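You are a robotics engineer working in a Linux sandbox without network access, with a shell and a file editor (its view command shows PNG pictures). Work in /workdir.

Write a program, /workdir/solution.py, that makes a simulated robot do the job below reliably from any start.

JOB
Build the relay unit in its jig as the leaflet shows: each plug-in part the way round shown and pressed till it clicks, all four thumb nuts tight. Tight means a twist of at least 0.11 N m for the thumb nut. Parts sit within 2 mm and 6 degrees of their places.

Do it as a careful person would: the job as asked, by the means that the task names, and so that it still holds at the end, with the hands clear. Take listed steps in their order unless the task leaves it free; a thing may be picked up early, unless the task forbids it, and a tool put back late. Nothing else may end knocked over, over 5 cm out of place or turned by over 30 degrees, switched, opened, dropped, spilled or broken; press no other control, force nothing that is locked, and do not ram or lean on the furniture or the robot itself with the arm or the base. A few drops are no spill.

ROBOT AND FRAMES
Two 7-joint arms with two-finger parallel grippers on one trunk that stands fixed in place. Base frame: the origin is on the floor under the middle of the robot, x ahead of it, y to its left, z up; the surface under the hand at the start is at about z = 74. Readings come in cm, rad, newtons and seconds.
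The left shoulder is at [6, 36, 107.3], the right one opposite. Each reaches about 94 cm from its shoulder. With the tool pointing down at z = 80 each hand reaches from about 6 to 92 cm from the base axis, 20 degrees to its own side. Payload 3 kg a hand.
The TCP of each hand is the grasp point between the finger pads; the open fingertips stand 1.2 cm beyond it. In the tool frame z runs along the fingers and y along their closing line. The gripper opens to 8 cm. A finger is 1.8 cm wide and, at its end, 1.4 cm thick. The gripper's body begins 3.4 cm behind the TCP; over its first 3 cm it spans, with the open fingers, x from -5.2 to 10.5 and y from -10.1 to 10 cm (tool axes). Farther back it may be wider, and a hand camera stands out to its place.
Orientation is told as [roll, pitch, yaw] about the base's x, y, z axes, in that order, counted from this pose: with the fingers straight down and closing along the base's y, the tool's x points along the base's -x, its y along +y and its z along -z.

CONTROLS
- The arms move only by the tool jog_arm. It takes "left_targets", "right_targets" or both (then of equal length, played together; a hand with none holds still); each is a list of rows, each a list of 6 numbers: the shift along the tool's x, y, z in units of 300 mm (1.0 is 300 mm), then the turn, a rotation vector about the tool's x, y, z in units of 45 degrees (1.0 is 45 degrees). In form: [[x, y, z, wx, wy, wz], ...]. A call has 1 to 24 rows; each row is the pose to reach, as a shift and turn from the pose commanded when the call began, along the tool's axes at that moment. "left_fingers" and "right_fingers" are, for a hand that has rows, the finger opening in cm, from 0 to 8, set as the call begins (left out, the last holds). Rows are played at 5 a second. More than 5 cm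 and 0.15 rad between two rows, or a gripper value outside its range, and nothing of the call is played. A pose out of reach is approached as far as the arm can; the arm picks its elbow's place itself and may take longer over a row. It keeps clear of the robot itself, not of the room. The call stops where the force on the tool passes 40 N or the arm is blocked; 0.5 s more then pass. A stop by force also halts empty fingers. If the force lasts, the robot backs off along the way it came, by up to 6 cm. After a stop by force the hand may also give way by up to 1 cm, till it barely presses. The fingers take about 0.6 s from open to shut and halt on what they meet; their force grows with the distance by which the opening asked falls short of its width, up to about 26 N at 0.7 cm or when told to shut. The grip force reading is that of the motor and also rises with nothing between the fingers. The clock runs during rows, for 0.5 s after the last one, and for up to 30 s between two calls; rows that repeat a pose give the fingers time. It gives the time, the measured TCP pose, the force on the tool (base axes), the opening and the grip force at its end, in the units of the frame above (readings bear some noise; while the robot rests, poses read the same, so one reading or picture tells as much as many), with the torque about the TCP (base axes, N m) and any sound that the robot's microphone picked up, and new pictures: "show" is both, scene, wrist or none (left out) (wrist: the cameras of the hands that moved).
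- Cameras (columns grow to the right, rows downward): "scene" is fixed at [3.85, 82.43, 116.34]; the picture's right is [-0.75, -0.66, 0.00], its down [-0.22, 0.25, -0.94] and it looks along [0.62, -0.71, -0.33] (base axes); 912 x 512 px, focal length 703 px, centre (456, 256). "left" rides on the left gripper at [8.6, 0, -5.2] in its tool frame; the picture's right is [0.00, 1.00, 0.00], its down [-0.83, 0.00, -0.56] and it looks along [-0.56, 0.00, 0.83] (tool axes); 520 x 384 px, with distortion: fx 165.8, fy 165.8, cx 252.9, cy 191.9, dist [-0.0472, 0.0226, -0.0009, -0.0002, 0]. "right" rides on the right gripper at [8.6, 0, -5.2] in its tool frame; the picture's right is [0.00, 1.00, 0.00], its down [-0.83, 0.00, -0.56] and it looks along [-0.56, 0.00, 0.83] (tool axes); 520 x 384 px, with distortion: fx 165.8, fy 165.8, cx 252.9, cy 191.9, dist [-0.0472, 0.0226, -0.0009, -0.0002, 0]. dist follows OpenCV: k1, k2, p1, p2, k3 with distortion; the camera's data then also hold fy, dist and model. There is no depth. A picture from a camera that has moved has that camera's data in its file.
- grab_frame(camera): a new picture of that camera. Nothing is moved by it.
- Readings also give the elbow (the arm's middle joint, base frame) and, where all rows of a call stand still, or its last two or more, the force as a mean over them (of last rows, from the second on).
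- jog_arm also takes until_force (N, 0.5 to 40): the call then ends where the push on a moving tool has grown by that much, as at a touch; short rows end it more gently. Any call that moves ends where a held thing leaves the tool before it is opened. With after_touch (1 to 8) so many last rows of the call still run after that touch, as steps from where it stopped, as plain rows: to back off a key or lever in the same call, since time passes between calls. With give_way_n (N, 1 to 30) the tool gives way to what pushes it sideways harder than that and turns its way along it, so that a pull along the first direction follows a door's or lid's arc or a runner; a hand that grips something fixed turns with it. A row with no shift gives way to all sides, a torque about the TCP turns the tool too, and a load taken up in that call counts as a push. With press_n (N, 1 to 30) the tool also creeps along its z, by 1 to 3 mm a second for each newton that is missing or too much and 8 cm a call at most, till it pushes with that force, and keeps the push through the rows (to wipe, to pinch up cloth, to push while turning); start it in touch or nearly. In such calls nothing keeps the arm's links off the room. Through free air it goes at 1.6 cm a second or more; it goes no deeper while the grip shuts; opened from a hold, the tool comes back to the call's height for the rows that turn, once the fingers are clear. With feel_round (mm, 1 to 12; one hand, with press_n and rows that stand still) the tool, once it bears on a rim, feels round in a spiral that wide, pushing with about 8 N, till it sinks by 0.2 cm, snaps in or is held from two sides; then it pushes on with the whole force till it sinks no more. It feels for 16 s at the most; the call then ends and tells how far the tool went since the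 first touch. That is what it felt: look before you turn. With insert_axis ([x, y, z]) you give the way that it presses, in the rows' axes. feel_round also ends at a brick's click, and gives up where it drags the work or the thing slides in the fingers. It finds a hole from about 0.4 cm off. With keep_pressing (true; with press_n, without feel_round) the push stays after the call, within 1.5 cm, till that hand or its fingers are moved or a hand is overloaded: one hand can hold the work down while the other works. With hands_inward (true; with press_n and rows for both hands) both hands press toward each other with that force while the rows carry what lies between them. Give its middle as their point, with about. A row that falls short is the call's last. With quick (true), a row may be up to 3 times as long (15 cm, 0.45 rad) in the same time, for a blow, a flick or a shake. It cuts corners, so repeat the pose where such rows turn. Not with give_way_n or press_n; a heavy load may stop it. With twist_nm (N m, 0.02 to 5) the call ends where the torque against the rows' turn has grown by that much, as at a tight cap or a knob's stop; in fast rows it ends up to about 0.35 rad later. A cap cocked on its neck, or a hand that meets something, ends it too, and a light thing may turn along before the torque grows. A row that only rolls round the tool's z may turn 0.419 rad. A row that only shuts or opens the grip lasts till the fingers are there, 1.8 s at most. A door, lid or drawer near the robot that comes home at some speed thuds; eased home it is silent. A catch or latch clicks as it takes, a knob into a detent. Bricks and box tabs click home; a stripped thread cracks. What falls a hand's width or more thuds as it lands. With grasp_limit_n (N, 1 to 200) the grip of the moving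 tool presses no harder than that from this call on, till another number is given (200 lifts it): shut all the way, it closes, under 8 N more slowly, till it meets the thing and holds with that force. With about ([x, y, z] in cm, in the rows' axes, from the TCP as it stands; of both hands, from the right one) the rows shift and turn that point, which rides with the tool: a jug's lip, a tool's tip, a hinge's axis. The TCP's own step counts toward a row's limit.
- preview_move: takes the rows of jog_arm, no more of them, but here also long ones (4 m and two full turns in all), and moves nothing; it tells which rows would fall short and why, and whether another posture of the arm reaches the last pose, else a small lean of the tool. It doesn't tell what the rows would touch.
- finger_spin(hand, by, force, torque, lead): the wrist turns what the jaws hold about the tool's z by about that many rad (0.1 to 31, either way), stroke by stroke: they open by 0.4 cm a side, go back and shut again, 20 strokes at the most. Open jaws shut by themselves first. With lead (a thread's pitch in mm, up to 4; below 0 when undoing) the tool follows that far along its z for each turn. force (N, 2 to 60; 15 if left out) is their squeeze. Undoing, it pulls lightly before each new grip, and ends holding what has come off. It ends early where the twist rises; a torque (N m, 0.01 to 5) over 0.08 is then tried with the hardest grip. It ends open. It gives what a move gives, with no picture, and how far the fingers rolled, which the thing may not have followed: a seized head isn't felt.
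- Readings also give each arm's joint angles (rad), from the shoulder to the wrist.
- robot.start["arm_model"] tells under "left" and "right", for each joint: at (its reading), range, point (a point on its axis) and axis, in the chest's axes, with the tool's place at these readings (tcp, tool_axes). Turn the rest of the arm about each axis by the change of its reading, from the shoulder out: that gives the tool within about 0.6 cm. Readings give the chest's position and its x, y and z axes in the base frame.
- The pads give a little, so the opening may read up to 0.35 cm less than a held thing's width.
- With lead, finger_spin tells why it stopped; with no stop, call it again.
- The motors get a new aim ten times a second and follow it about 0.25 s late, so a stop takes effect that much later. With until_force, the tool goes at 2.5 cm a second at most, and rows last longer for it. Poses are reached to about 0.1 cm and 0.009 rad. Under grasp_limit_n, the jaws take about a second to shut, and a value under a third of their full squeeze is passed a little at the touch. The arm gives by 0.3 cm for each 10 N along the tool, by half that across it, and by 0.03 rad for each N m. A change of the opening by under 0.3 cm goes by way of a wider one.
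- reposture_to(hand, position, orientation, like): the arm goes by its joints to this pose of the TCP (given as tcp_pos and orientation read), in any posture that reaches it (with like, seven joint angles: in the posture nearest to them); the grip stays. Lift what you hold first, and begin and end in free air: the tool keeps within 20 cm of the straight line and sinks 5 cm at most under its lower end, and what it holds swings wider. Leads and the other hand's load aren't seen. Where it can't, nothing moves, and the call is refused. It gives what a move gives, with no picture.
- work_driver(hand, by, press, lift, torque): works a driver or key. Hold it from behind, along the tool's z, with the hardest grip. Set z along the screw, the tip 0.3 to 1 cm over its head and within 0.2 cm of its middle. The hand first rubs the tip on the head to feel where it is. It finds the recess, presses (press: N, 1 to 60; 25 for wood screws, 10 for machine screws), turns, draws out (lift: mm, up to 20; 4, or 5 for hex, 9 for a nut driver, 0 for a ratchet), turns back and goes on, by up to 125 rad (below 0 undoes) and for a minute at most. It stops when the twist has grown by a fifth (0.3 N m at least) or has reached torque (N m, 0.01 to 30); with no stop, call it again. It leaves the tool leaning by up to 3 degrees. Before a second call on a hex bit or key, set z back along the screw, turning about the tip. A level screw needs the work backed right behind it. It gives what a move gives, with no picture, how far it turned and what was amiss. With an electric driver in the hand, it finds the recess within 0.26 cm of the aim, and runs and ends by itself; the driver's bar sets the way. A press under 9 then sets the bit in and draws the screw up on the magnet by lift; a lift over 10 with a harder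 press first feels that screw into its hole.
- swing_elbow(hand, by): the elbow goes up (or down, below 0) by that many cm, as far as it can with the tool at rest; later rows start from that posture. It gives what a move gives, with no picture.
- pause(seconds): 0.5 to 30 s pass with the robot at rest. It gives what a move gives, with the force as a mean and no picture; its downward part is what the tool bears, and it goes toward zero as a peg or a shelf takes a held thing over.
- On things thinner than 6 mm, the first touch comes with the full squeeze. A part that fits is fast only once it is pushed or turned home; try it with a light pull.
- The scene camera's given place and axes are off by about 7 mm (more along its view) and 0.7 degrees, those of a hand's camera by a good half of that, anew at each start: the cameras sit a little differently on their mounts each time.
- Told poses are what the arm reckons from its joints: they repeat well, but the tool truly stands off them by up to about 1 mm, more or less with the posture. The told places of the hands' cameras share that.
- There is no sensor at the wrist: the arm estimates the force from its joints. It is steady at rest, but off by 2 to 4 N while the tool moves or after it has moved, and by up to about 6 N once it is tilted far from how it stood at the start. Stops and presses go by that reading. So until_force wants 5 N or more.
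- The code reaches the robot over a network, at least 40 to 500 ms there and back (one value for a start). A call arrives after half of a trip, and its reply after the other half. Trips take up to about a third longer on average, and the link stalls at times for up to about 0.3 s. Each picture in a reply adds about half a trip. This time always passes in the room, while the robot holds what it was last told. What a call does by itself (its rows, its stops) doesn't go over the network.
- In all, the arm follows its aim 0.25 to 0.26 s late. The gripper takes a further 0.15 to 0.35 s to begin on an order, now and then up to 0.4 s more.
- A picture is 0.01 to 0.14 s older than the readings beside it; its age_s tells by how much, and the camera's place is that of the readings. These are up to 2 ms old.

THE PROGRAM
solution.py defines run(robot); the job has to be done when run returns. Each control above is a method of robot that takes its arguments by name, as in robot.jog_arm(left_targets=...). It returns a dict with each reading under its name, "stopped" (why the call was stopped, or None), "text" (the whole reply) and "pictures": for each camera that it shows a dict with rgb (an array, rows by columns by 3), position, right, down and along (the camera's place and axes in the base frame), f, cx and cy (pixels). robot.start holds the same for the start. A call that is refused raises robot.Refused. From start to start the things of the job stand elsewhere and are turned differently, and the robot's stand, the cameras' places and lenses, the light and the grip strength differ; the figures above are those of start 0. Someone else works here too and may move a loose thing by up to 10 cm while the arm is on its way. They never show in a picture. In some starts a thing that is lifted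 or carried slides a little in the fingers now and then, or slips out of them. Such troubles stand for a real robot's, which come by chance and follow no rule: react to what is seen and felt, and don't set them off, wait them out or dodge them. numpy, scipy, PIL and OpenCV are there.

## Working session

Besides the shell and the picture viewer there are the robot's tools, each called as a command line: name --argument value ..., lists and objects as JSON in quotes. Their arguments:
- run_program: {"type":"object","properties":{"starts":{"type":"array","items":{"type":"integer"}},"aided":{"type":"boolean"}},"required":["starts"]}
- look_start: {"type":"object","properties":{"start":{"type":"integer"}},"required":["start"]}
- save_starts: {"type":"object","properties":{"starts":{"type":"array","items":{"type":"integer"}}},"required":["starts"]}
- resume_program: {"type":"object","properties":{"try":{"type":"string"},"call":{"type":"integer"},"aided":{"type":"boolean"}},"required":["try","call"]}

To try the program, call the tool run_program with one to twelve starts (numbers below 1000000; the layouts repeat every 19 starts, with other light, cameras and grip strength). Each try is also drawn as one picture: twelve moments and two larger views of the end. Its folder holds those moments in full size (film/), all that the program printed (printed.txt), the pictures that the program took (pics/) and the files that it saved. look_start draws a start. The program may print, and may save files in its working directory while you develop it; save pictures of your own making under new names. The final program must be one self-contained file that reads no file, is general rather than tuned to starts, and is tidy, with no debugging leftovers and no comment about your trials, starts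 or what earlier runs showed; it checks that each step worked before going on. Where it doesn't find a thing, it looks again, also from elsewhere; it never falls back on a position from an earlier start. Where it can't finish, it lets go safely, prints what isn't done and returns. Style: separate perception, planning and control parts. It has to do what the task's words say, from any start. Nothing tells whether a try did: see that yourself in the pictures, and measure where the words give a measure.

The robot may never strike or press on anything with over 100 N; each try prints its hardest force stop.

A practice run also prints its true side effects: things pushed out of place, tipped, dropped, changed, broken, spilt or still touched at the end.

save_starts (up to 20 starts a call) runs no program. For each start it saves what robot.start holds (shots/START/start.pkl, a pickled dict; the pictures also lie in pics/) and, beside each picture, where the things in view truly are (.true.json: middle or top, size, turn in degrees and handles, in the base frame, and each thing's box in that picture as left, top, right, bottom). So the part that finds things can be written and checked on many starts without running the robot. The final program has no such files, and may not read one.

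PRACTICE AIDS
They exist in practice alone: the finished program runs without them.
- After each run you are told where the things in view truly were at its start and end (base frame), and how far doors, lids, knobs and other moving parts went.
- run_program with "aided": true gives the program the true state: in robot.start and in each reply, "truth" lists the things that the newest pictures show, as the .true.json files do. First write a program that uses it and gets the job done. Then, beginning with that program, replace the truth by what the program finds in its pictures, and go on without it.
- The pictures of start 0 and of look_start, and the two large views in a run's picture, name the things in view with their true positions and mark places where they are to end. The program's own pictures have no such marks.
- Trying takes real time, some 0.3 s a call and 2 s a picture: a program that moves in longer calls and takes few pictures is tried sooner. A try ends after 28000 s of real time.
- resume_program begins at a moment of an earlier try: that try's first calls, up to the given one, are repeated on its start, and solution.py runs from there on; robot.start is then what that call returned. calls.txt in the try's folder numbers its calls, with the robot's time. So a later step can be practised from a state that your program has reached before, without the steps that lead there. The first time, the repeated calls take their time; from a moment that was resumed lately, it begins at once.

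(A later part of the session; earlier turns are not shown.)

View /tmp/a.png

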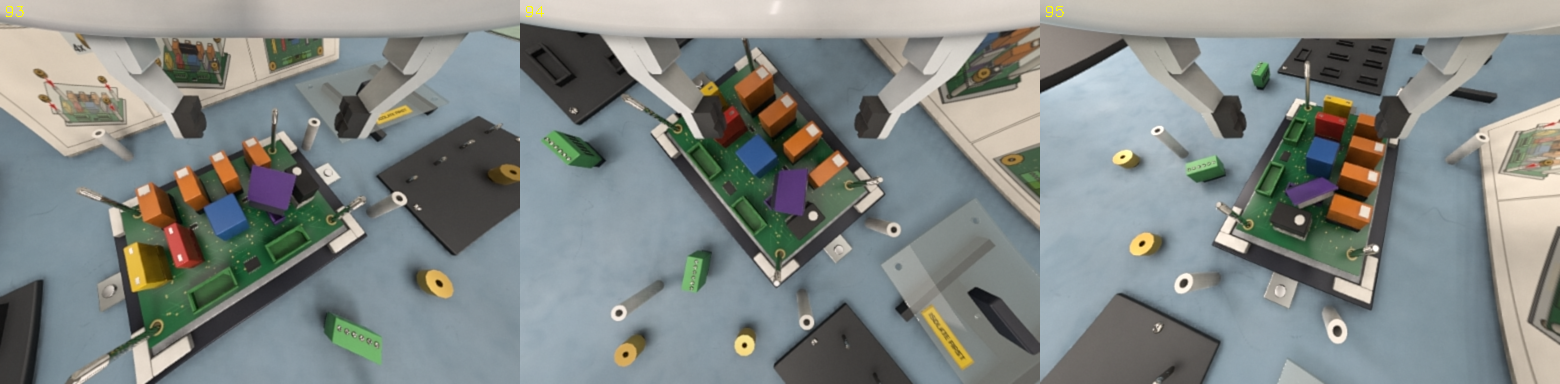

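```bash
cd /workdir && wc -l src/*.py && ls runs | tail -30
```

```text
   251 src/a_geometry.py
   154 src/b_catalogue.py
   252 src/c_views.py
   340 src/d_finding.py
   115 src/e_scene.py
   157 src/f_planning.py
   345 src/g_grips.py
   167 src/h_control.py
   341 src/i_skills.py
   145 src/j_job.py
  2267 total
016_start10
016_start12
016_start14
016_start16
016_start18
016_start2
016_start6
016_start7
017_start10
017_start12
017_start16
017_start18
017_start6
017_start7
018_start16
018_start19
018_start20
018_start22
018_start23
018_start24
018_start27
018_start28
019_start21
019_start25
019_start26
019_start29
019_start30
019_start31
019_start32
019_start33
```

```bash
cd /workdir && cat src/f_planning.py
```

```text
# =============================================================================================
# Planning
# =============================================================================================

UPPER_ARM, FOREARM, FOREARM_BEND = 32.66, 39.28, np.radians(12.1)
WRIST_OFFSET, TOOL_LENGTH = 8.8, 20.7
HAND_BULK = Bulk(HAND_BODY)


@functools.lru_cache
def finger_bulk(opening):
    return Bulk([(fingers(opening), shift())])


@dataclass
class Posture:
    """An arm with its elbow up. Twist, bend and roll are the angles of its last three joints from
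    their middles, in degrees, and sideways is the sine of the tool's lean out of the arm's plane."""
    elbow: np.ndarray
    wrist: np.ndarray
    stretch: float
    twist: float
    bend: float
    roll: float
    lean: float
    sideways: float

    def is_feasible(self, in_passing=False):
        nearest = 26 + 20 * ramp(self.sideways, 0.35, 0.75) - 6 * in_passing
        return (nearest < self.stretch < 71.4 + 0.2 * in_passing and abs(self.roll) < 152 + 6 * in_passing
                and self.twist < 110 + 15 * in_passing and -12 - 10 * in_passing < self.bend < 165)

    @property
    def is_easy(self):
        """Whether the wrist keeps well away from the robot, from its stops, and from flipping over."""
        is_tame = self.lean < 22 or self.stretch > 60 or self.bend > 20 and self.sideways < 0.55
        return is_tame and abs(self.roll) < 145 and self.stretch < 70 and self.is_feasible()

    @property
    def strain(self):
        return float(ramp(self.stretch, 66, 71.4) + ramp(self.bend, 20, -12)
                     + ramp(abs(self.roll), 100, 160) + 5 * self.sideways ** 2 * ramp(self.stretch, 66, 40))


class Reach:
    """What one arm can reach."""

    def __init__(self, side, readings):
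        model = readings['arm_model'][side]
        self.side, self.sign = side, 1 if side == 'left' else -1
        self.shoulder = np.array(readings['chest position']) + model['point'][0]
        self.middle_yaw = self.sign * np.degrees(np.mean(model['range'][6]))

    def posture(self, tool):
        axis = tool[:3, 2]
        flange = tool[:3, 3] - TOOL_LENGTH * axis
        outwards = unit((flange - self.shoulder) * [1, 1, 0])
        forearm = unit(outwards - Z)
        for _ in range(8):
            ahead = forearm + 0.35 * ramp(forearm @ axis, 0.7, 0.95) * unit(outwards + Z)
            back = -unit(ahead - (ahead @ axis) * axis)
            span = flange + WRIST_OFFSET * back - self.shoulder
            stretch, outwards = length(span), unit(span * [1, 1, 0])
            cosine = (FOREARM ** 2 + stretch ** 2 - UPPER_ARM ** 2) / (2 * FOREARM * stretch)
            slope = np.arcsin(span[2] / stretch) - np.arccos(np.clip(cosine, -1, 1))
            forearm = outwards * np.cos(slope - FOREARM_BEND) + Z * np.sin(slope - FOREARM_BEND)
        wrist = self.shoulder + span
        yaw = np.degrees(np.arctan2(back @ tool[:3, 1], back @ tool[:3, 0]))
        twist = np.degrees(np.arccos(np.clip(np.cross(axis, back) @ np.cross(Z, outwards), -1, 1)))
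        return Posture(wrist - FOREARM * (outwards * np.cos(slope) + Z * np.sin(slope)), wrist, stretch, twist,
                       np.degrees(np.arctan2(-forearm @ back, forearm @ axis)),
                       wrapped(yaw - self.middle_yaw), lean(tool @ DOWN), abs(np.cross(outwards, axis)[2]))

    def coordinates(self, tool):
        """Position, tilt and yaw of the tool, the yaw counted the way that the wrist can go."""
        swing = np.cross(-Z, tool[:3, 2])
        tilt = unit(swing) * np.arctan2(length(swing), -tool[2, 2])
        yaw = heading(Rotation.from_rotvec(-tilt).apply(-tool[:3, 0]))
        posture = self.posture(tool)
        expected = heading(posture.wrist - self.shoulder) + self.middle_yaw + posture.roll
        return np.r_[tool[:3, 3], tilt[:2], np.radians(expected + wrapped(yaw - expected))]


def from_coordinates(values):
    return from_step(np.r_[values[:5], 0]) @ turn(Z, np.degrees(values[5])) @ DOWN


def along_path(corners, stride, angle):
    """Coordinates at even steps along straight legs; the first corner is left out."""
    steps = []
    for start, end in zip(corners, corners[1:]):
        count = int(np.ceil(max(length((end - start)[:3]) / stride, length((end - start)[3:]) / angle)))
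        steps += [start + (end - start) * (k + 1) / count for k in range(count)]
    return steps


class Clearance:
    """Tells how much room an arm has among given obstacles."""

    def __init__(self, reach, obstacles):
        self.reach, self.bulk = reach, Bulk(obstacles)

    def of_fingers(self, tool, opening, enough=2.0):
        return finger_bulk(round(opening, 1)).gap(tool, self.bulk, enough)

    def of_arm(self, tool, enough=3.0, in_passing=False):
        """The least gap of the hand's body and the forearm; negative where out of reach."""
        posture = self.reach.posture(tool)
        if not posture.is_feasible(in_passing):
            return -1.0
        links = np.linspace(posture.wrist, posture.elbow, 8)
        return HAND_BULK.gap(tool, self.bulk, min(enough, self.bulk.distances(links).min() - 8))

    def of_all(self, tool, opening, load=None, in_passing=False):
        gap = min(self.of_arm(tool, 2.0, in_passing), self.of_fingers(tool, opening))
        return gap if load is None else min(gap, load.gap(tool, self.bulk, 2.0))

    def routes(self, start, goal, opening, load=None, least_height=0.0):
        """The corners of free ways between two tool poses, the lowest first."""
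        first, last = self.reach.coordinates(start), self.reach.coordinates(goal)
        tight = [self.of_all(tool, opening, load, True) - 0.15 for tool in (start, goal)]

        @functools.lru_cache(None)
        def is_free(one, other):
            for values in along_path([np.array(one), np.array(other)], 1.5, 0.15):
                needed = min(1.3, *(min(gap, 0.5) + 0.25 * length((values - end)[:2]) + 2 * length((values - end)[3:])
                                    for gap, end in zip(tight, (first, last))))
                if self.of_all(from_coordinates(values), opening, load, True) < needed:
                    return False
            return True

        def drawn_in(values, distance, height):
            towards = unit((self.reach.shoulder - values[:3]) * [1, 1, 0])
            far = ramp(length((self.reach.shoulder - values[:3])[:2]), 40, 62)
            return np.r_[values[:2] + distance * far * towards[:2], height, values[3:]]

        for rise, distance, upright in sorted(
                itertools.product((0, 2, 4, 7, 11, 17), (0, 6, 14, 24), (False, True)),
                key=lambda way: way[0] + 0.6 * way[1] + 5 * way[2]):
            height = max(first[2], last[2], least_height) + rise
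            ends = [[drawn_in(end, 0, min(height, end[2] + 4) if distance else height),
                     drawn_in(end, distance, height)] for end in (first, last)]
            middle = (ends[0][1] + ends[1][1]) / 2 * [1, 1, 1, not upright, not upright, 1]
            corners = [first, *ends[0], middle, *ends[1][::-1], last]
            if all(is_free(tuple(one), tuple(other)) for one, other in zip(corners, corners[1:])):
                yield corners

    def viewpoints(self, target, distance, yaw, pitch, opening=8.0):
        """Free tool poses that aim the hand's camera at a point, nearest to the wish first."""
        choices = itertools.product(range(-180, 180, 20), (0, -15, 15, -30, 30, -45), (0, 3, 7, 12))
        for swing, tip, farther in sorted(choices, key=lambda c: abs(c[0]) / 12 + abs(c[1]) / 8 + c[2]):
            tool = turn(Z, yaw + swing) @ turn(Y, pitch + tip) @ DOWN
            tool[:3, 3] = target - carry(tool @ HAND_CAMERA, (distance + farther) * Z)
            if abs(pitch + tip) <= 35 and self.of_all(tool, opening) >= 1.5:
                yield tool
```

```bash
cd /workdir && cat src/g_grips.py
```

```text
FINGERTIP, RELEASE_SLACK = 1.2, 0.4
# Places of the fingertips on a handle: how deep they reach, and how far beside its middle.
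FEW_PLACES = tuple(itertools.product((1.5, 1.2, 0.9, 0.75, 0.6, 0.4), (0, -0.4, 0.4, -0.8, 0.8, -1.2, 1.2)))
ALL_PLACES = tuple(itertools.product(np.arange(30, -16, -1) / 20, np.arange(-8, 9) / 5))
MOST_MISHAPS = 3
NOWHERE = np.inf, None, None
PAD_POINTS = np.array([(x, 0, 0.33 + z) for x in spread(0.8, 0.2) for z in spread(0.87, 0.1)])


@dataclass(eq=False)
class Grip:
    """A way to hold a part: the tool's pose in the part's frame, and how deep the fingers reach."""
    tool: np.ndarray
    width: float
    depth: float
    cost: float
    is_square: bool = True


@dataclass
class Transfer:
    """A plan to take a part to its seat or, with no seat, to a spot where it is easier to grip."""
    side: str
    part: Part
    grip: Grip
    goal: np.ndarray
    cost: float
    seat: tuple = None


def grip_yaws(kind):
    return range(0, 360, 15 if kind.is_round else 90)


@functools.lru_cache(None)
def grips(kind, yaw, pitch, places=FEW_PLACES):
    """The ways to hold a part's handle from one direction, the firmest first."""
    if kind.is_round and yaw:
        return [replace(grip, tool=turn(Z, yaw) @ grip.tool) for grip in grips(kind, 0, pitch, places)]
    half = kind.handle.half[[1, 0, 2] if yaw % 180 == 90 else [0, 1, 2]]
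    handle, facing, result = shift(*kind.handle.centre) @ turn(Z, yaw), turn(Y, pitch) @ DOWN, []
    surface = (half / np.maximum(abs(facing[:3, 2]), 1e-6)).min()
    for depth, aside in places:
        local = facing @ shift(aside, 0, depth - surface - FINGERTIP)
        pad = abs(carry(local, PAD_POINTS))
        contact = np.mean((pad < half).all(1) * (4 * (pad[:, 0] < 0.2) if kind.is_round else 1))
        off_axis = aside and (kind.is_plate or kind.is_round and abs(np.cos(np.radians(pitch))) > 0.8)
        if contact > 0.06 and depth <= 2 * surface + 0.01 and not off_axis:
            result.append(Grip(handle @ local, 2 * half[1], max(depth, 0.4), 0.8 / contact + abs(aside)))
    if kind.is_plate:
        plate = Bulk([(Shape([solid for solid in kind.shape.solids if solid is not kind.handle], 50), shift())])
        result = [grip for grip in result if finger_bulk(round(grip.width + 1.4, 1)).gap(grip.tool, plate) > 0.18]
    return sorted(result, key=lambda grip: grip.cost)


def rough_grips(part, reach):
    """Grips of any sort, also askew or off centre, that can fetch a part from a tight or far place."""
    kind, cell = part.kind, 0.2
    body = Bulk([(Shape([kind.handle], 50) if kind.is_plate else kind.shape, shift())])
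    points = np.array(list(itertools.product(*(np.linspace(low, high, int((high - low) / 0.14) + 2)
                                               for low, high in zip(body.low, body.high)))))
    points = carry(part.pose, points[body.distances(points).min(0) < 0.01])
    square = heading(min(part.pose[:3, 2::-1].T, key=lambda axis: round(abs(axis[2]), 1)))
    for yaw, pitch in itertools.product(range(0, 360, 15), range(-56, 57, 8)):
        frame = shift(*points.mean(0)) @ turn(Z, square + yaw) @ turn(Y, pitch) @ DOWN
        local = carry(inverse(frame), points)
        places = itertools.product((1.5, 1.1, 0.8, 0.55), (0, -0.6, 0.6, -1.2, 1.2, -1.8, 1.8))
        for depth, aside in places if reach.posture(frame @ shift(z=-2)).is_feasible() else ():
            tip = local[:, 2].min() + depth
            band = local[(abs(local[:, 0] - aside) < 0.95) & (local[:, 2] < tip)]
            contact = len(np.unique(np.floor(band[:, ::2] / cell) @ (1, 100))) * cell ** 2 / 3.5
            for sweep in () if contact < 0.18 else (0,) if aside else (0, -1, 1, -2, 2):
                low, high = band[:, 1].min(), band[:, 1].max()
                tool = frame @ shift(aside, (low + high) / 2 + sweep, tip - FINGERTIP)
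                cost = 0.8 / contact + abs(aside) + 2 * abs(sweep) + abs(pitch) / 15 + abs(wrapped(4 * yaw)) / 40
                if high - low + 2 * abs(sweep) < 7.5:
                    yield Grip(inverse(part.pose) @ tool, high - low + 2 * abs(sweep), depth, cost, False)


def clears_level(tool, opening, level):
    """Whether the whole hand stays above a level."""
    return ((HAND_BULK.points @ tool[2, :3]).min() + tool[2, 3] > level + 0.4
            and (finger_bulk(round(opening, 1)).points @ tool[2, :3]).min() + tool[2, 3] > level + 0.12)


def on_level(kind, place):
    """The pose, turned like place, in which a part touches the level z = 0 over the origin."""
    rotation = pose(place[:3, :3])
    x, y, _ = carry(rotation, kind.shape.middle)
    return shift(-x, -y, -Bulk([(kind.shape, rotation)]).low[2]) @ rotation


@functools.lru_cache(None)
def turning_grips(kind, upwards):
    """The grips that can turn a part that lies with this axis upwards a quarter towards upright.

    The hand leans one way to take the part and the other way to set it down. Each grip comes with
    the part's pose at the set-down; a nut, too flat for the whole quarter, tips the rest by itself.
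    """
    on_head, result = upwards[2] < 0, []
    yaws = [yaw for yaw in grip_yaws(kind) if abs(turn(Z, yaw)[:3, 1] @ upwards) < 0.1 and yaw % 30 == 0]
    for yaw, sign in itertools.product(yaws, SIDES):
        def tilted(degrees):
            return on_level(kind, turn(Y, -sign * (degrees + 90 * on_head)) @ turn(Z, -yaw))

        lying, options = tilted(90), []
        for short, pitch in itertools.product((0, 8, 16) if kind is THUMB_NUT else (0,), range(30, 61, 3)):
            rest = tilted(short)
            workable = (grip for grip in grips(kind, yaw, sign * (pitch + 90 * on_head), ALL_PLACES)
                        if all(clears_level(place @ grip.tool, grip.width, 0) for place in (lying, rest)))
            options += [(replace(grip, cost=grip.cost + short / 8 + abs(pitch - 45) / 20), rest)
                        for grip in itertools.islice(workable, int(lying[2, :3] @ upwards > 0.9))]
        result += sorted(options, key=lambda option: option[0].cost)[:3]
    return [(grip, rest) for grip, rest in result if all(grip.cost < other.cost + 3 for other, _ in result)]


def remembering(function):
    """Keeps a function's results for the poses, its first argument, that it has been asked about."""
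    results = {}

    def remembered(place, *more):
        key = (*place.round(3).ravel(), *more)
        if key not in results:
            results[key] = function(place, *more)
        return results[key]
    return remembered


class GripJudge:
    """Tells how awkward poses of one hand are among the things; inf where it lacks room or reach."""

    def __init__(self, reach, scene, *without):
        self.reach, self.scene, self.clearance = reach, scene, Clearance(reach, scene.things(*without))

    def arm_cost(self, tool, slack=0.0):
        room = np.inf
        for each in (tool, tool @ shift(z=-3.5), shift(z=4) @ tool):
            room = min(room, self.clearance.of_arm(each, 1.2))
            if room < 0.25 - slack:
                return np.inf
        near = 2 + lean(tool @ DOWN) / 5, 25
        mishaps = sum(weight for side, place, weight in self.scene.mishaps
                      if side == self.reach.side and np.less(separation(place, tool), near).all())
        strain = 2 * ramp(room, 1.2, 0.25) + self.reach.posture(tool).strain
        return strain + 3 * mishaps if mishaps < MOST_MISHAPS else np.inf

    def finger_room(self, tool, opening):
        if clears_level(tool, opening, self.scene.bench[2, 3] - 0.25) and self.reach.posture(tool).is_feasible():
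            return min(self.clearance.of_fingers(tool @ shift(z=-back), opening, 0.6) for back in (0, 1.5))
        return -1.0

    def opening_for(self, tool, width):
        """The widest handy opening with which to come down round a part."""
        enough = min(self.finger_room(tool, width + 0.5) - 0.03, 0.25)
        slack = next((each for each in (1.4, 0.9) if self.finger_room(tool, width + each) > enough), 0.5)
        return min(width + slack, 8.0)

    def pick_cost(self, tool, width, slack=0.0):
        room = self.finger_room(tool, width + 0.5)
        cost = self.arm_cost(tool, slack) + ramp(room, 0.35, 0.1) if room > 0.1 - slack else np.inf
        return cost + ramp(self.opening_for(tool, width) - width, 1.4, 0.5) if np.isfinite(cost) else cost

    def put_cost(self, tool, width, slack=0.0):
        room = self.finger_room(tool, width + RELEASE_SLACK)
        return self.arm_cost(tool, slack) + ramp(room, 0.4, 0.1) if room > 0.08 - slack else np.inf


class TransferPlanner:
    """Works out how to take one part, and bring it to a seat or set it down somewhere else."""

    def __init__(self, reaches, scene, part, ignore=()):
        self.scene, self.part, self.kind = scene, part, part.kind
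        self.judges = [GripJudge(reach, scene, part, *ignore) for reach in reaches]
        self.seat_cost, self.onward_cost = remembering(self.seat_cost), remembering(self.onward_cost)

    def cheapest(self, choices, destination, limit, patience=6):
        """The best of each arm's first workable choices; each is a grip and more to find its destination."""
        best = None
        for judge in self.judges:
            workable, far_side = 0, ramp(-judge.reach.sign * self.part.middle[1], -10, 30)
            for grip, *more in sorted(choices(judge), key=lambda choice: choice[0].cost):
                if grip.cost + far_side >= limit or workable >= (patience if best else 5 * patience):
                    break
                cost = grip.cost + far_side + judge.pick_cost(self.part.pose @ grip.tool, grip.width)
                workable += np.isfinite(cost)
                extra, goal, seat = destination(judge, grip, *more) if cost < limit else NOWHERE
                if cost + extra < limit and self.has_way(judge, grip, goal):
                    best = Transfer(judge.reach.side, self.part, grip, goal, cost + extra, seat)
                    limit = best.cost - 0.05
        return best

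    def has_way(self, judge, grip, goal):
        """Whether the arm can carry the part to its goal; this is only in doubt where the hand leans."""
        ends = [shift(z=3) @ place @ grip.tool for place in (self.part.pose, goal)]
        load = Bulk([(self.kind.shape, inverse(grip.tool))])
        return (self.kind.is_plate or lean(ends[1] @ DOWN) < 25
                or any(judge.clearance.routes(*ends, grip.width, load, ends[1][2, 3] + 4)))

    def seat_grips(self):
        most_lean = 0 if self.kind is THUMB_NUT else 40 if self.kind.is_plate else 20
        return sorted((replace(grip, cost=grip.cost + abs(pitch) / 5)
                       for pitch in range(-most_lean, most_lean + 1, 10) for yaw in grip_yaws(self.kind)
                       for grip in grips(self.kind, yaw, pitch) if grip.cost < 2.6), key=lambda grip: grip.cost)

    def seat_cost(self, tool, judge, width):
        passed = ([tool @ turn(Z, roll) for roll in (-60, 60)] if self.kind is THUMB_NUT
                  else [shift(z=self.kind.entry) @ tool])
        cost = judge.put_cost(tool, width)
        return cost + sum(map(judge.arm_cost, passed)) / 2 if np.isfinite(cost) else cost

    def best_seat(self, judge, grip):
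        spins = range(0, 360, 15 if self.kind.is_round else 180 if self.kind.symmetries else 360)
        goals = [(self.scene.jig @ shift(*seat) @ turn(Z, spin), seat)
                 for seat in self.scene.open_seats(self.kind) for spin in spins]
        return min(((self.seat_cost(goal @ grip.tool, judge, grip.width), goal, seat) for goal, seat in goals),
                   key=lambda option: option[0])

    def seating_holds(self):
        """For each arm and each heading of the hand, the best grip with which it gets the part into a seat."""
        holds = {}
        for grip, judge in itertools.product(self.seat_grips, self.judges):
            key = judge, round(heading(grip.tool[:3, 1])) % 360
            if key[1] % 90 == 0 and key not in holds and np.isfinite(self.best_seat(judge, grip)[0]):
                holds[key] = judge, grip
        return list(holds.values())

    def turning_holds(self, judge, place):
        return [(grip, rest) for grip, rest in turning_grips(self.kind, upward_axis(place))
                if judge.reach.posture(place @ grip.tool).is_easy]

    def onward_cost(self, place):
        """How awkward it is to take the part from a pose for the next step towards its seat."""
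        holds = self.seating_holds if lean(place) < 45 else [
            (judge, grip) for judge in self.judges for grip, _ in self.turning_holds(judge, place)]
        holds = sorted(holds, key=lambda hold: hold[0].reach.posture(place @ hold[1].tool).strain)
        costs = (judge.pick_cost(place @ grip.tool, grip.width) for judge, grip in holds)
        return next(filter(np.isfinite, costs), np.inf)

    def free_spots(self):
        """Points on the bench in front of the jig that have room for the part, and how unhandy each is."""
        radius = self.kind.shape.radius
        places = np.array([(x, y, 0) for x in range(-39, 43, 3) for y in range(-31, -11, 3)], float)
        places = places[places[:, 1] - radius > BENCH_FRONT]
        spots = carry(self.scene.bench, places)
        room = Bulk(self.scene.things(self.part)[1:]).distances(spots + 0.3 * Z).min(0) - radius
        costs = length(places - (0, -19, 0)) / 12 + np.maximum(3 - room, 0)
        return [(spots[k], costs[k] - costs.min()) for k in np.argsort(costs) if room[k] > 0.3]

    def set_down(self, judge, grip, rest, for_good=False):
        """A free pose on the bench for the part, turned like rest but for its heading, and what it costs.

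        Unless it is left there for good, the next step towards its seat must be possible from there.
        """
        rest, best, tried = turn(Z, -heading((rest @ grip.tool)[:3, 1])) @ rest, NOWHERE, 0
        for (spot, cost), yaw in itertools.product(self.free_spots, range(0, 360, 30)):
            if cost > best[0] - 0.2 or tried > (250 if best is NOWHERE else 25):
                break
            goal = shift(*spot) @ turn(Z, yaw) @ rest
            posture = judge.reach.posture(goal @ grip.tool)
            if posture.is_easy and cost + posture.strain < best[0] - 0.2:
                cost += 0 if for_good else self.onward_cost(
                    shift(*spot) @ on_level(self.kind, usual_twin(self.kind, levelled(goal))))
                tried += np.isfinite(cost)
                cost += judge.put_cost(goal @ grip.tool, grip.width) if cost < best[0] else 0
                best = (cost, goal, None) if cost < best[0] else best
        return best

    def to_seat(self, limit):
        """The best transfer straight to an open seat, if one costs less than the limit."""
        choices = [(grip,) for grip in self.seat_grips if lean(self.part.pose) < 50]
        return self.cheapest(lambda judge: choices, self.best_seat, limit, 40)

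    def to_upright(self, limit, for_good=False):
        """The best transfer that stands the part upright in the open; one on its head is laid on its side."""
        kind, place = self.kind, self.part.pose

        def choices(judge):
            if upward_axis(place)[2] < 1:
                yield from self.turning_holds(judge, place)
            for yaw, pitch in itertools.product(grip_yaws(kind), range(-54, 55, 6)) if lean(place) < 60 else ():
                facing = place @ turn(Z, yaw) @ turn(Y, pitch)
                cost = (lean(facing) + abs(pitch)) / 30 + 6 * abs(facing[2, 1])
                yield from ((replace(grip, cost=grip.cost + cost), upright) for grip in grips(kind, yaw, pitch)
                            if lean(facing) < 62 and clears_level(upright @ grip.tool, grip.width, 0))

        upright = on_level(kind, shift())
        return self.cheapest(choices, functools.partial(self.set_down, for_good=for_good), limit)

    def to_open(self, limit, for_good=False):
        """The best transfer that lays the part in the open, on the side that it lies on."""
        rest = on_level(self.kind, levelled(self.part.pose))

        def choices(judge):
            return [(grip, rest) for grip in rough_grips(self.part, judge.reach)
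                    if clears_level(rest @ grip.tool, grip.width, 0)]

        return self.cheapest(choices, functools.partial(self.set_down, for_good=for_good), limit)


ONWARD = TransferPlanner.to_seat, TransferPlanner.to_upright, TransferPlanner.to_open
ASIDE = [functools.partial(method, for_good=True) for method in ONWARD[1:]]


def in_the_way(scene, part, place):
    """The loose parts that a part would meet between a pose and 6 cm above it."""
    bulk = Bulk([(part.kind.shape, shift())])
    return [other for other in scene.loose() if other is not part and length(other.middle - place[:3, 3]) < 24
            and any(bulk.gap(shift(z=rise) @ place, Bulk([other.placed]), 0.5) < -0.03
                    for rise in np.arange(0.5, 6, 0.35))]


def plan_transfer(scene, reaches, parts):
    """The next move towards fitting one of these loose parts, or None. It may move another part aside."""
    def first_possible(movers, methods, ignore=()):
        planners = [TransferPlanner(reaches, scene, part, ignore) for part in movers]
        for method in methods:
            best = None
            for planner in planners:
                if method not in ONWARD[1:] or planner.seating_holds:
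                    best = method(planner, best.cost if best else np.inf) or best
            if best:
                return best
        return None

    transfer = first_possible(parts, ONWARD)
    if transfer:
        blocking = [other for place in (transfer.part.pose, transfer.goal)
                    for other in in_the_way(scene, transfer.part, place)]
        return first_possible(blocking, ASIDE) or transfer
    if not parts:
        return None
    places = [*(part.middle for part in parts), *carry(scene.jig, scene.open_seats(parts[0].kind))]
    near = {other: Bulk([other.placed]).distances(places).min() for other in scene.loose()}
    blocking = [other for other in sorted(near, key=near.get, reverse=True) if near[other] < 13]
    if not first_possible(parts, ONWARD, blocking):
        return None
    for other in list(blocking):
        if first_possible(parts, ONWARD, [each for each in blocking if each is not other]):
            blocking.remove(other)
    return first_possible(blocking, ASIDE)
```

```bash
cd /workdir && cat src/h_control.py src/j_job.py
```

```text
# =============================================================================================
# Control
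# =============================================================================================

ROW_UNITS = np.array([30, 30, 30, np.pi / 4, np.pi / 4, np.pi / 4])
MOST_ROWS = 24
USUAL_JOINTS = [-0.5, -0.3, 0.0, 2.5, 0.0, 0.9, -0.5]
NUT_TORQUE, THREAD_LEAD = 0.16, 0.8


class Setback(Exception):
    """A step did not go as planned; it may be tried again after a fresh look."""


class NoWay(Setback):
    """An arm can't get to where it was sent."""


class DeadEnd(Setback):
    """A setback that another try is unlikely to mend."""


class Link:
    """The calls to the robot, its newest readings, and the sounds that it has heard."""

    def __init__(self, robot):
        self.robot, self.readings, self.sounds = robot, dict(robot.start), []

    def call(self, control, **arguments):
        try:
            reply = getattr(self.robot, control)(**arguments)
        except self.robot.Refused as refusal:
            raise Setback(f'{control} was refused: {refusal}') from refusal
        self.readings.update(reply)
        self.sounds += [line for line in reply['text'].splitlines() if line.startswith('heard')]
        return reply


class Arm:
    """Moves one hand to poses in the base frame. Its bias makes it agree with the other arm."""

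    def __init__(self, link, side):
        self.link, self.side = link, side
        self.reach, self.bias = Reach(side, link.readings), np.zeros(3)
        self.aim = self.tool

    def reading(self, name):
        return np.array(self.link.readings[f'{self.side}_{name}'])

    @property
    def tool(self):
        rotation = Rotation.from_euler('xyz', self.reading('orientation')).as_matrix()
        return pose(rotation, self.reading('tcp_pos') + self.bias) @ DOWN

    @property
    def opening(self):
        return float(self.reading('gripper_width'))

    def add_bias(self, offset):
        self.bias, self.aim = self.bias + offset, shift(*offset) @ self.aim

    def play(self, poses, opening=None, **options):
        """One call through the poses; keeps track of the pose that the robot is commanded to."""
        rows = [(step_between(self.aim, each) / ROW_UNITS).tolist() for each in poses]
        if opening is not None:
            options[f'{self.side}_fingers'] = float(np.clip(opening, 0, 8))
        reply = self.link.call('jog_arm', **{f'{self.side}_targets': rows}, **options)
        miss = step_between(poses[-1], self.tool)
        if reply['stopped'] or 'press_n' in options or length(miss[:3]) > 0.5 or length(miss[3:]) > 0.03:
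            self.aim = self.tool
        else:
            drift = min(1.0, 0.25 + separation(self.aim, poses[-1])[0] / 25)
            self.aim = poses[-1] @ from_step(miss * np.repeat([drift, 0.3], 3))
        return reply

    def follow(self, poses, opening=None, settle=1):
        """Moves through the poses, and raises if the hand doesn't get there."""
        poses = [*poses, *[poses[-1]] * settle]
        for first in range(0, len(poses), MOST_ROWS):
            batch = poses[first:first + MOST_ROWS]
            reply = self.play(batch, opening)
            distance, angle = separation(self.tool, batch[-1])
            if reply['stopped']:
                raise Setback(reply['stopped'])
            if distance > 0.9 or angle > 3:
                raise NoWay(f'the {self.side} hand fell short')

    def line(self, goal, stride):
        step = step_between(self.aim, goal)
        count = int(np.ceil(max(length(step[:3]) / stride, length(step[3:]) / 0.1, 1)))
        return [self.aim @ from_step(step * (k + 1) / count) for k in range(count)]

    def move(self, goal, stride=1.5, opening=None, settle=1):
        self.follow(self.line(goal, stride), opening, settle)

    def travel(self, corners, stride, opening=None):
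        """Follows a route, setting off and arriving gently."""
        steps = [corners[0], *along_path(corners, stride, 0.13)]
        if len(steps) > 2:
            steps = [steps[0], 0.6 * steps[0] + 0.4 * steps[1], *steps[1:-1],
                     0.4 * steps[-2] + 0.6 * steps[-1], steps[-1]]
        self.follow([from_coordinates(values) for values in steps[1:] or steps], opening, settle=2)

    def can_travel(self, corners):
        """Asks the robot whether the arm, from its present posture, can follow a route."""
        steps, rows = along_path(corners, 2, 0.08) or corners, [np.zeros(6)]
        for index in np.unique(np.linspace(0, len(steps) - 1, MOST_ROWS).round().astype(int)):
            step = step_between(self.aim, from_coordinates(steps[index]))
            long_way = np.r_[step[:3], step[3:] - 2 * np.pi * unit(step[3:])]
            rows.append(min((step, long_way), key=lambda row: length(row - rows[-1])))
        reply = self.link.call('preview_move', **{f'{self.side}_targets': (rows[1:] / ROW_UNITS).tolist()})
        return 'fall short' not in reply['text']

    def is_contorted(self):
        return abs(self.reading('joint angles')[[2, 4]]).max() > 0.7

    def raise_elbow(self):
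        self.link.call('swing_elbow', hand=self.side, by=20)
        self.aim = self.tool

    def unwind_to(self, tool):
        """Goes to a pose by the joints, into the usual posture with the elbow up."""
        orientation = Rotation.from_matrix((tool @ DOWN)[:3, :3]).as_euler('xyz')
        self.link.call('reposture_to', hand=self.side, position=(tool[:3, 3] - self.bias).tolist(),
                       orientation=orientation.tolist(), like=USUAL_JOINTS)
        self.aim = self.tool

    def swing_to(self, goal):
        """Goes straight to a pose through air that is known to be free."""
        self.travel([self.reach.coordinates(tool) for tool in (self.aim, goal)], 4.5)

    def set_fingers(self, opening, **options):
        self.play([self.aim], opening, **options)

    def feel(self, goal, force, stride=0.3):
        """Moves towards a pose till something pushes back; tells whether something did."""
        poses = self.line(goal, stride)
        return any(self.play(poses[first:first + MOST_ROWS], until_force=force)['stopped']
                   for first in range(0, len(poses), MOST_ROWS))

    def feel_round(self, force):
        """Presses down and feels round for the hole under what the hand holds."""
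        self.play([self.aim] * 3, press_n=force, feel_round=4, insert_axis=(-self.aim[2, :3]).tolist())

    def spin(self, angle):
        """Turns a nut on by up to so many rad; tells whether it got tight."""
        reply = self.link.call('finger_spin', hand=self.side, by=angle, force=15, torque=NUT_TORQUE, lead=THREAD_LEAD)
        self.aim = self.tool
        return 'torque' in (reply['stopped'] or '')


class Camera:
    """Takes pictures with one hand's camera."""

    def __init__(self, arm):
        self.arm, self.mount, self.offsets, self.gains = arm, np.eye(4), [], np.ones(3, np.float32)

    def look(self, scene=None):
        arm = self.arm
        picture = arm.link.call('grab_frame', camera=arm.side)['pictures'][arm.side]
        self.offsets.append(picture['position'] + arm.bias - (arm.tool @ HAND_CAMERA)[:3, 3])
        view = View(picture, arm.side, arm.opening, np.mean(self.offsets, 0) - arm.bias, self.mount)
        if scene:
            view.gains = self.gains = mat_gains(view, scene.bench, scene.things(), self.gains)
        return view


# =============================================================================================
# The job
# =============================================================================================

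TABLE_HEIGHT = 74.0
MOST_MOVES, MOST_DEAD_ENDS = 30, 4
OVERVIEWS = [shift(56, 10, 106) @ turn(Y, 15) @ DOWN, shift(60, -4, 104) @ turn(Y, 22) @ DOWN,
             shift(58, 22, 110) @ turn(Z, -30) @ turn(Y, 10) @ DOWN]
# For the right hand, and mirrored for the left: point on the bench, distance, yaw and pitch of the tool.
JIG_SHOTS = [(0, 0, 22, 0, -5), (0, 4, 22, 130, 20), (0, 3, 22, -50, 25)]
BENCH_SHOTS = [(8, -22, 26, 40, 30), (32, -18, 26, 100, 20), (30, 20, 26, 0, 15), (42, 2, 26, 20, 25)]
CLOSER_SHOTS = [(x, y, 19, yaw, 25) for x, ys, yaw in (
    (4, (-28, -14, 0, 12), 70), (18, (26, 12, -4, -20, -32), -20), (32, (-28, -12, 4, 20), 60), (46, (24, 6, -12, -28), 0))
    for y in ys]


class Job:
    """Finds the things, and fits one kind of part after another."""

    def __init__(self, robot):
        link = Link(robot)
        self.cameras = {side: Camera(Arm(link, side)) for side in ('left', 'right')}
        self.scene, self.hands = None, {}

    def hand(self, side):
        """The hand of one side, with the other one out of its way."""
        for other in self.hands.values():
            if other.arm.side != side:
                other.park()
        return self.hands[side]

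    def find_workplace(self):
        """Finds the jig and the leaflet from high above. Gives the picture that shows them."""
        camera, other = self.cameras['left'], self.cameras['right'].arm
        other.swing_to(rest_pose(other))
        for tool in OVERVIEWS:
            camera.arm.swing_to(tool)
            view = camera.look()
            fit = find_jig([view], TABLE_HEIGHT)
            if fit.support > LIKELY:
                self.scene = Scene(fit.pose)
                view.gains = mat_gains(view, self.scene.bench, self.scene.things(), view.gains)
                self.scene.leaflet = find_leaflet([view], self.scene.bench, [])
                self.hands = {side: Hand(each, self.scene) for side, each in self.cameras.items()}
                return view
        raise Setback('the jig is nowhere to be seen')

    def shoot(self, side, shots):
        hand = self.hand(side)
        mirror = -hand.arm.reach.sign
        views = [hand.look_at(carry(self.scene.bench, (mirror * x, y, 1)), distance, mirror * yaw, pitch)
                 for x, y, distance, yaw, pitch in shots]
        return [view for view in views if view]

    def survey(self):
        """Looks over the whole bench, sets both cameras true on the jig, and finds the parts."""
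        overview = self.find_workplace()
        views = [overview, *(view for side in self.hands for view in self.shoot(side, JIG_SHOTS + BENCH_SHOTS))]
        jigs = {}
        for side, camera in self.cameras.items():
            camera.mount, jigs[side] = calibrate([view for view in views if view.side == side], self.scene.jig)
        self.scene.anchor(np.mean(list(jigs.values()), 0))
        for side, camera in self.cameras.items():
            camera.arm.add_bias(self.scene.jig[:3, 3] - jigs[side][:3, 3])
        for view in views:
            view.move_by(self.cameras[view.side].arm.bias)
        self.scene.leaflet = find_leaflet([overview], self.scene.bench, [])
        self.scene.discover(views)

    def look_round(self, point, distance):
        return self.hand('left' if point[1] > 0 else 'right').look_round(point, distance)

    def make_sure(self, parts):
        """Takes a closer look at parts that were found anew."""
        for part in parts:
            self.scene.confirm(self.look_round(part.middle, 11 + part.kind.shape.radius), part)

    def search(self, kind):
        """Looks for parts where they were lost and then, for those needed now, on the unit and all over the bench."""
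        scene = self.scene
        places, scene.lost = [*scene.lost, (kind, carry(scene.jig, 2 * Z))], []
        for distance, (wanted, point) in itertools.product((20, 15, 28), places):
            if scene.missing(wanted):
                self.make_sure(scene.discover(self.look_round(point, distance), point))
        for shots, side in itertools.product((JIG_SHOTS + BENCH_SHOTS, CLOSER_SHOTS), self.hands):
            if scene.missing(kind):
                self.make_sure(scene.discover(self.shoot(side, shots)))

    def advance(self, kind):
        """Makes one move towards fitting a part of this kind."""
        scene = self.scene
        self.search(kind)
        transfer = plan_transfer(scene, [hand.arm.reach for hand in self.hands.values()], scene.loose(kind))
        if transfer is None:
            for part in scene.loose(kind):
                scene.lose(part)
            scene.mishaps.clear()
            raise DeadEnd(f'no {kind.name} is found where it can be taken')
        handling = Handling(self.hand(transfer.side), transfer)
        try:
            handling.run()
        except Setback as setback:
            handling.recover(setback)
            raise

    def fit_one(self, kind):
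        count, dead_ends = len(self.scene.fitted(kind)), 0
        for _ in range(MOST_MOVES):
            try:
                self.advance(kind)
            except Setback as setback:
                print(f'Setback: {setback}.')
                dead_ends += isinstance(setback, DeadEnd)
            if len(self.scene.fitted(kind)) > count:
                return
            if dead_ends == MOST_DEAD_ENDS:
                break
        raise Setback(f'a {kind.name} could not be fitted')

    def fit_all(self, kind):
        while self.scene.open_seats(kind):
            self.fit_one(kind)

    def left_to_do(self):
        counts = {kind.name: len(self.scene.open_seats(kind) if self.scene else kind.seats) for kind in BUILD_ORDER}
        return ', '.join(f'{count} x {name}' for name, count in counts.items() if count)

    def stand_clear(self):
        for hand in self.hands.values():
            with contextlib.suppress(Setback):
                hand.park()


def run(robot):
    job = Job(robot)
    try:
        job.survey()
        for kind in BUILD_ORDER:
            job.fit_all(kind)
        print('The relay unit is built.')
    except Setback as setback:
        print(f'Stopped: {setback}. Not fitted: {job.left_to_do()}.')
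    job.stand_clear()
```

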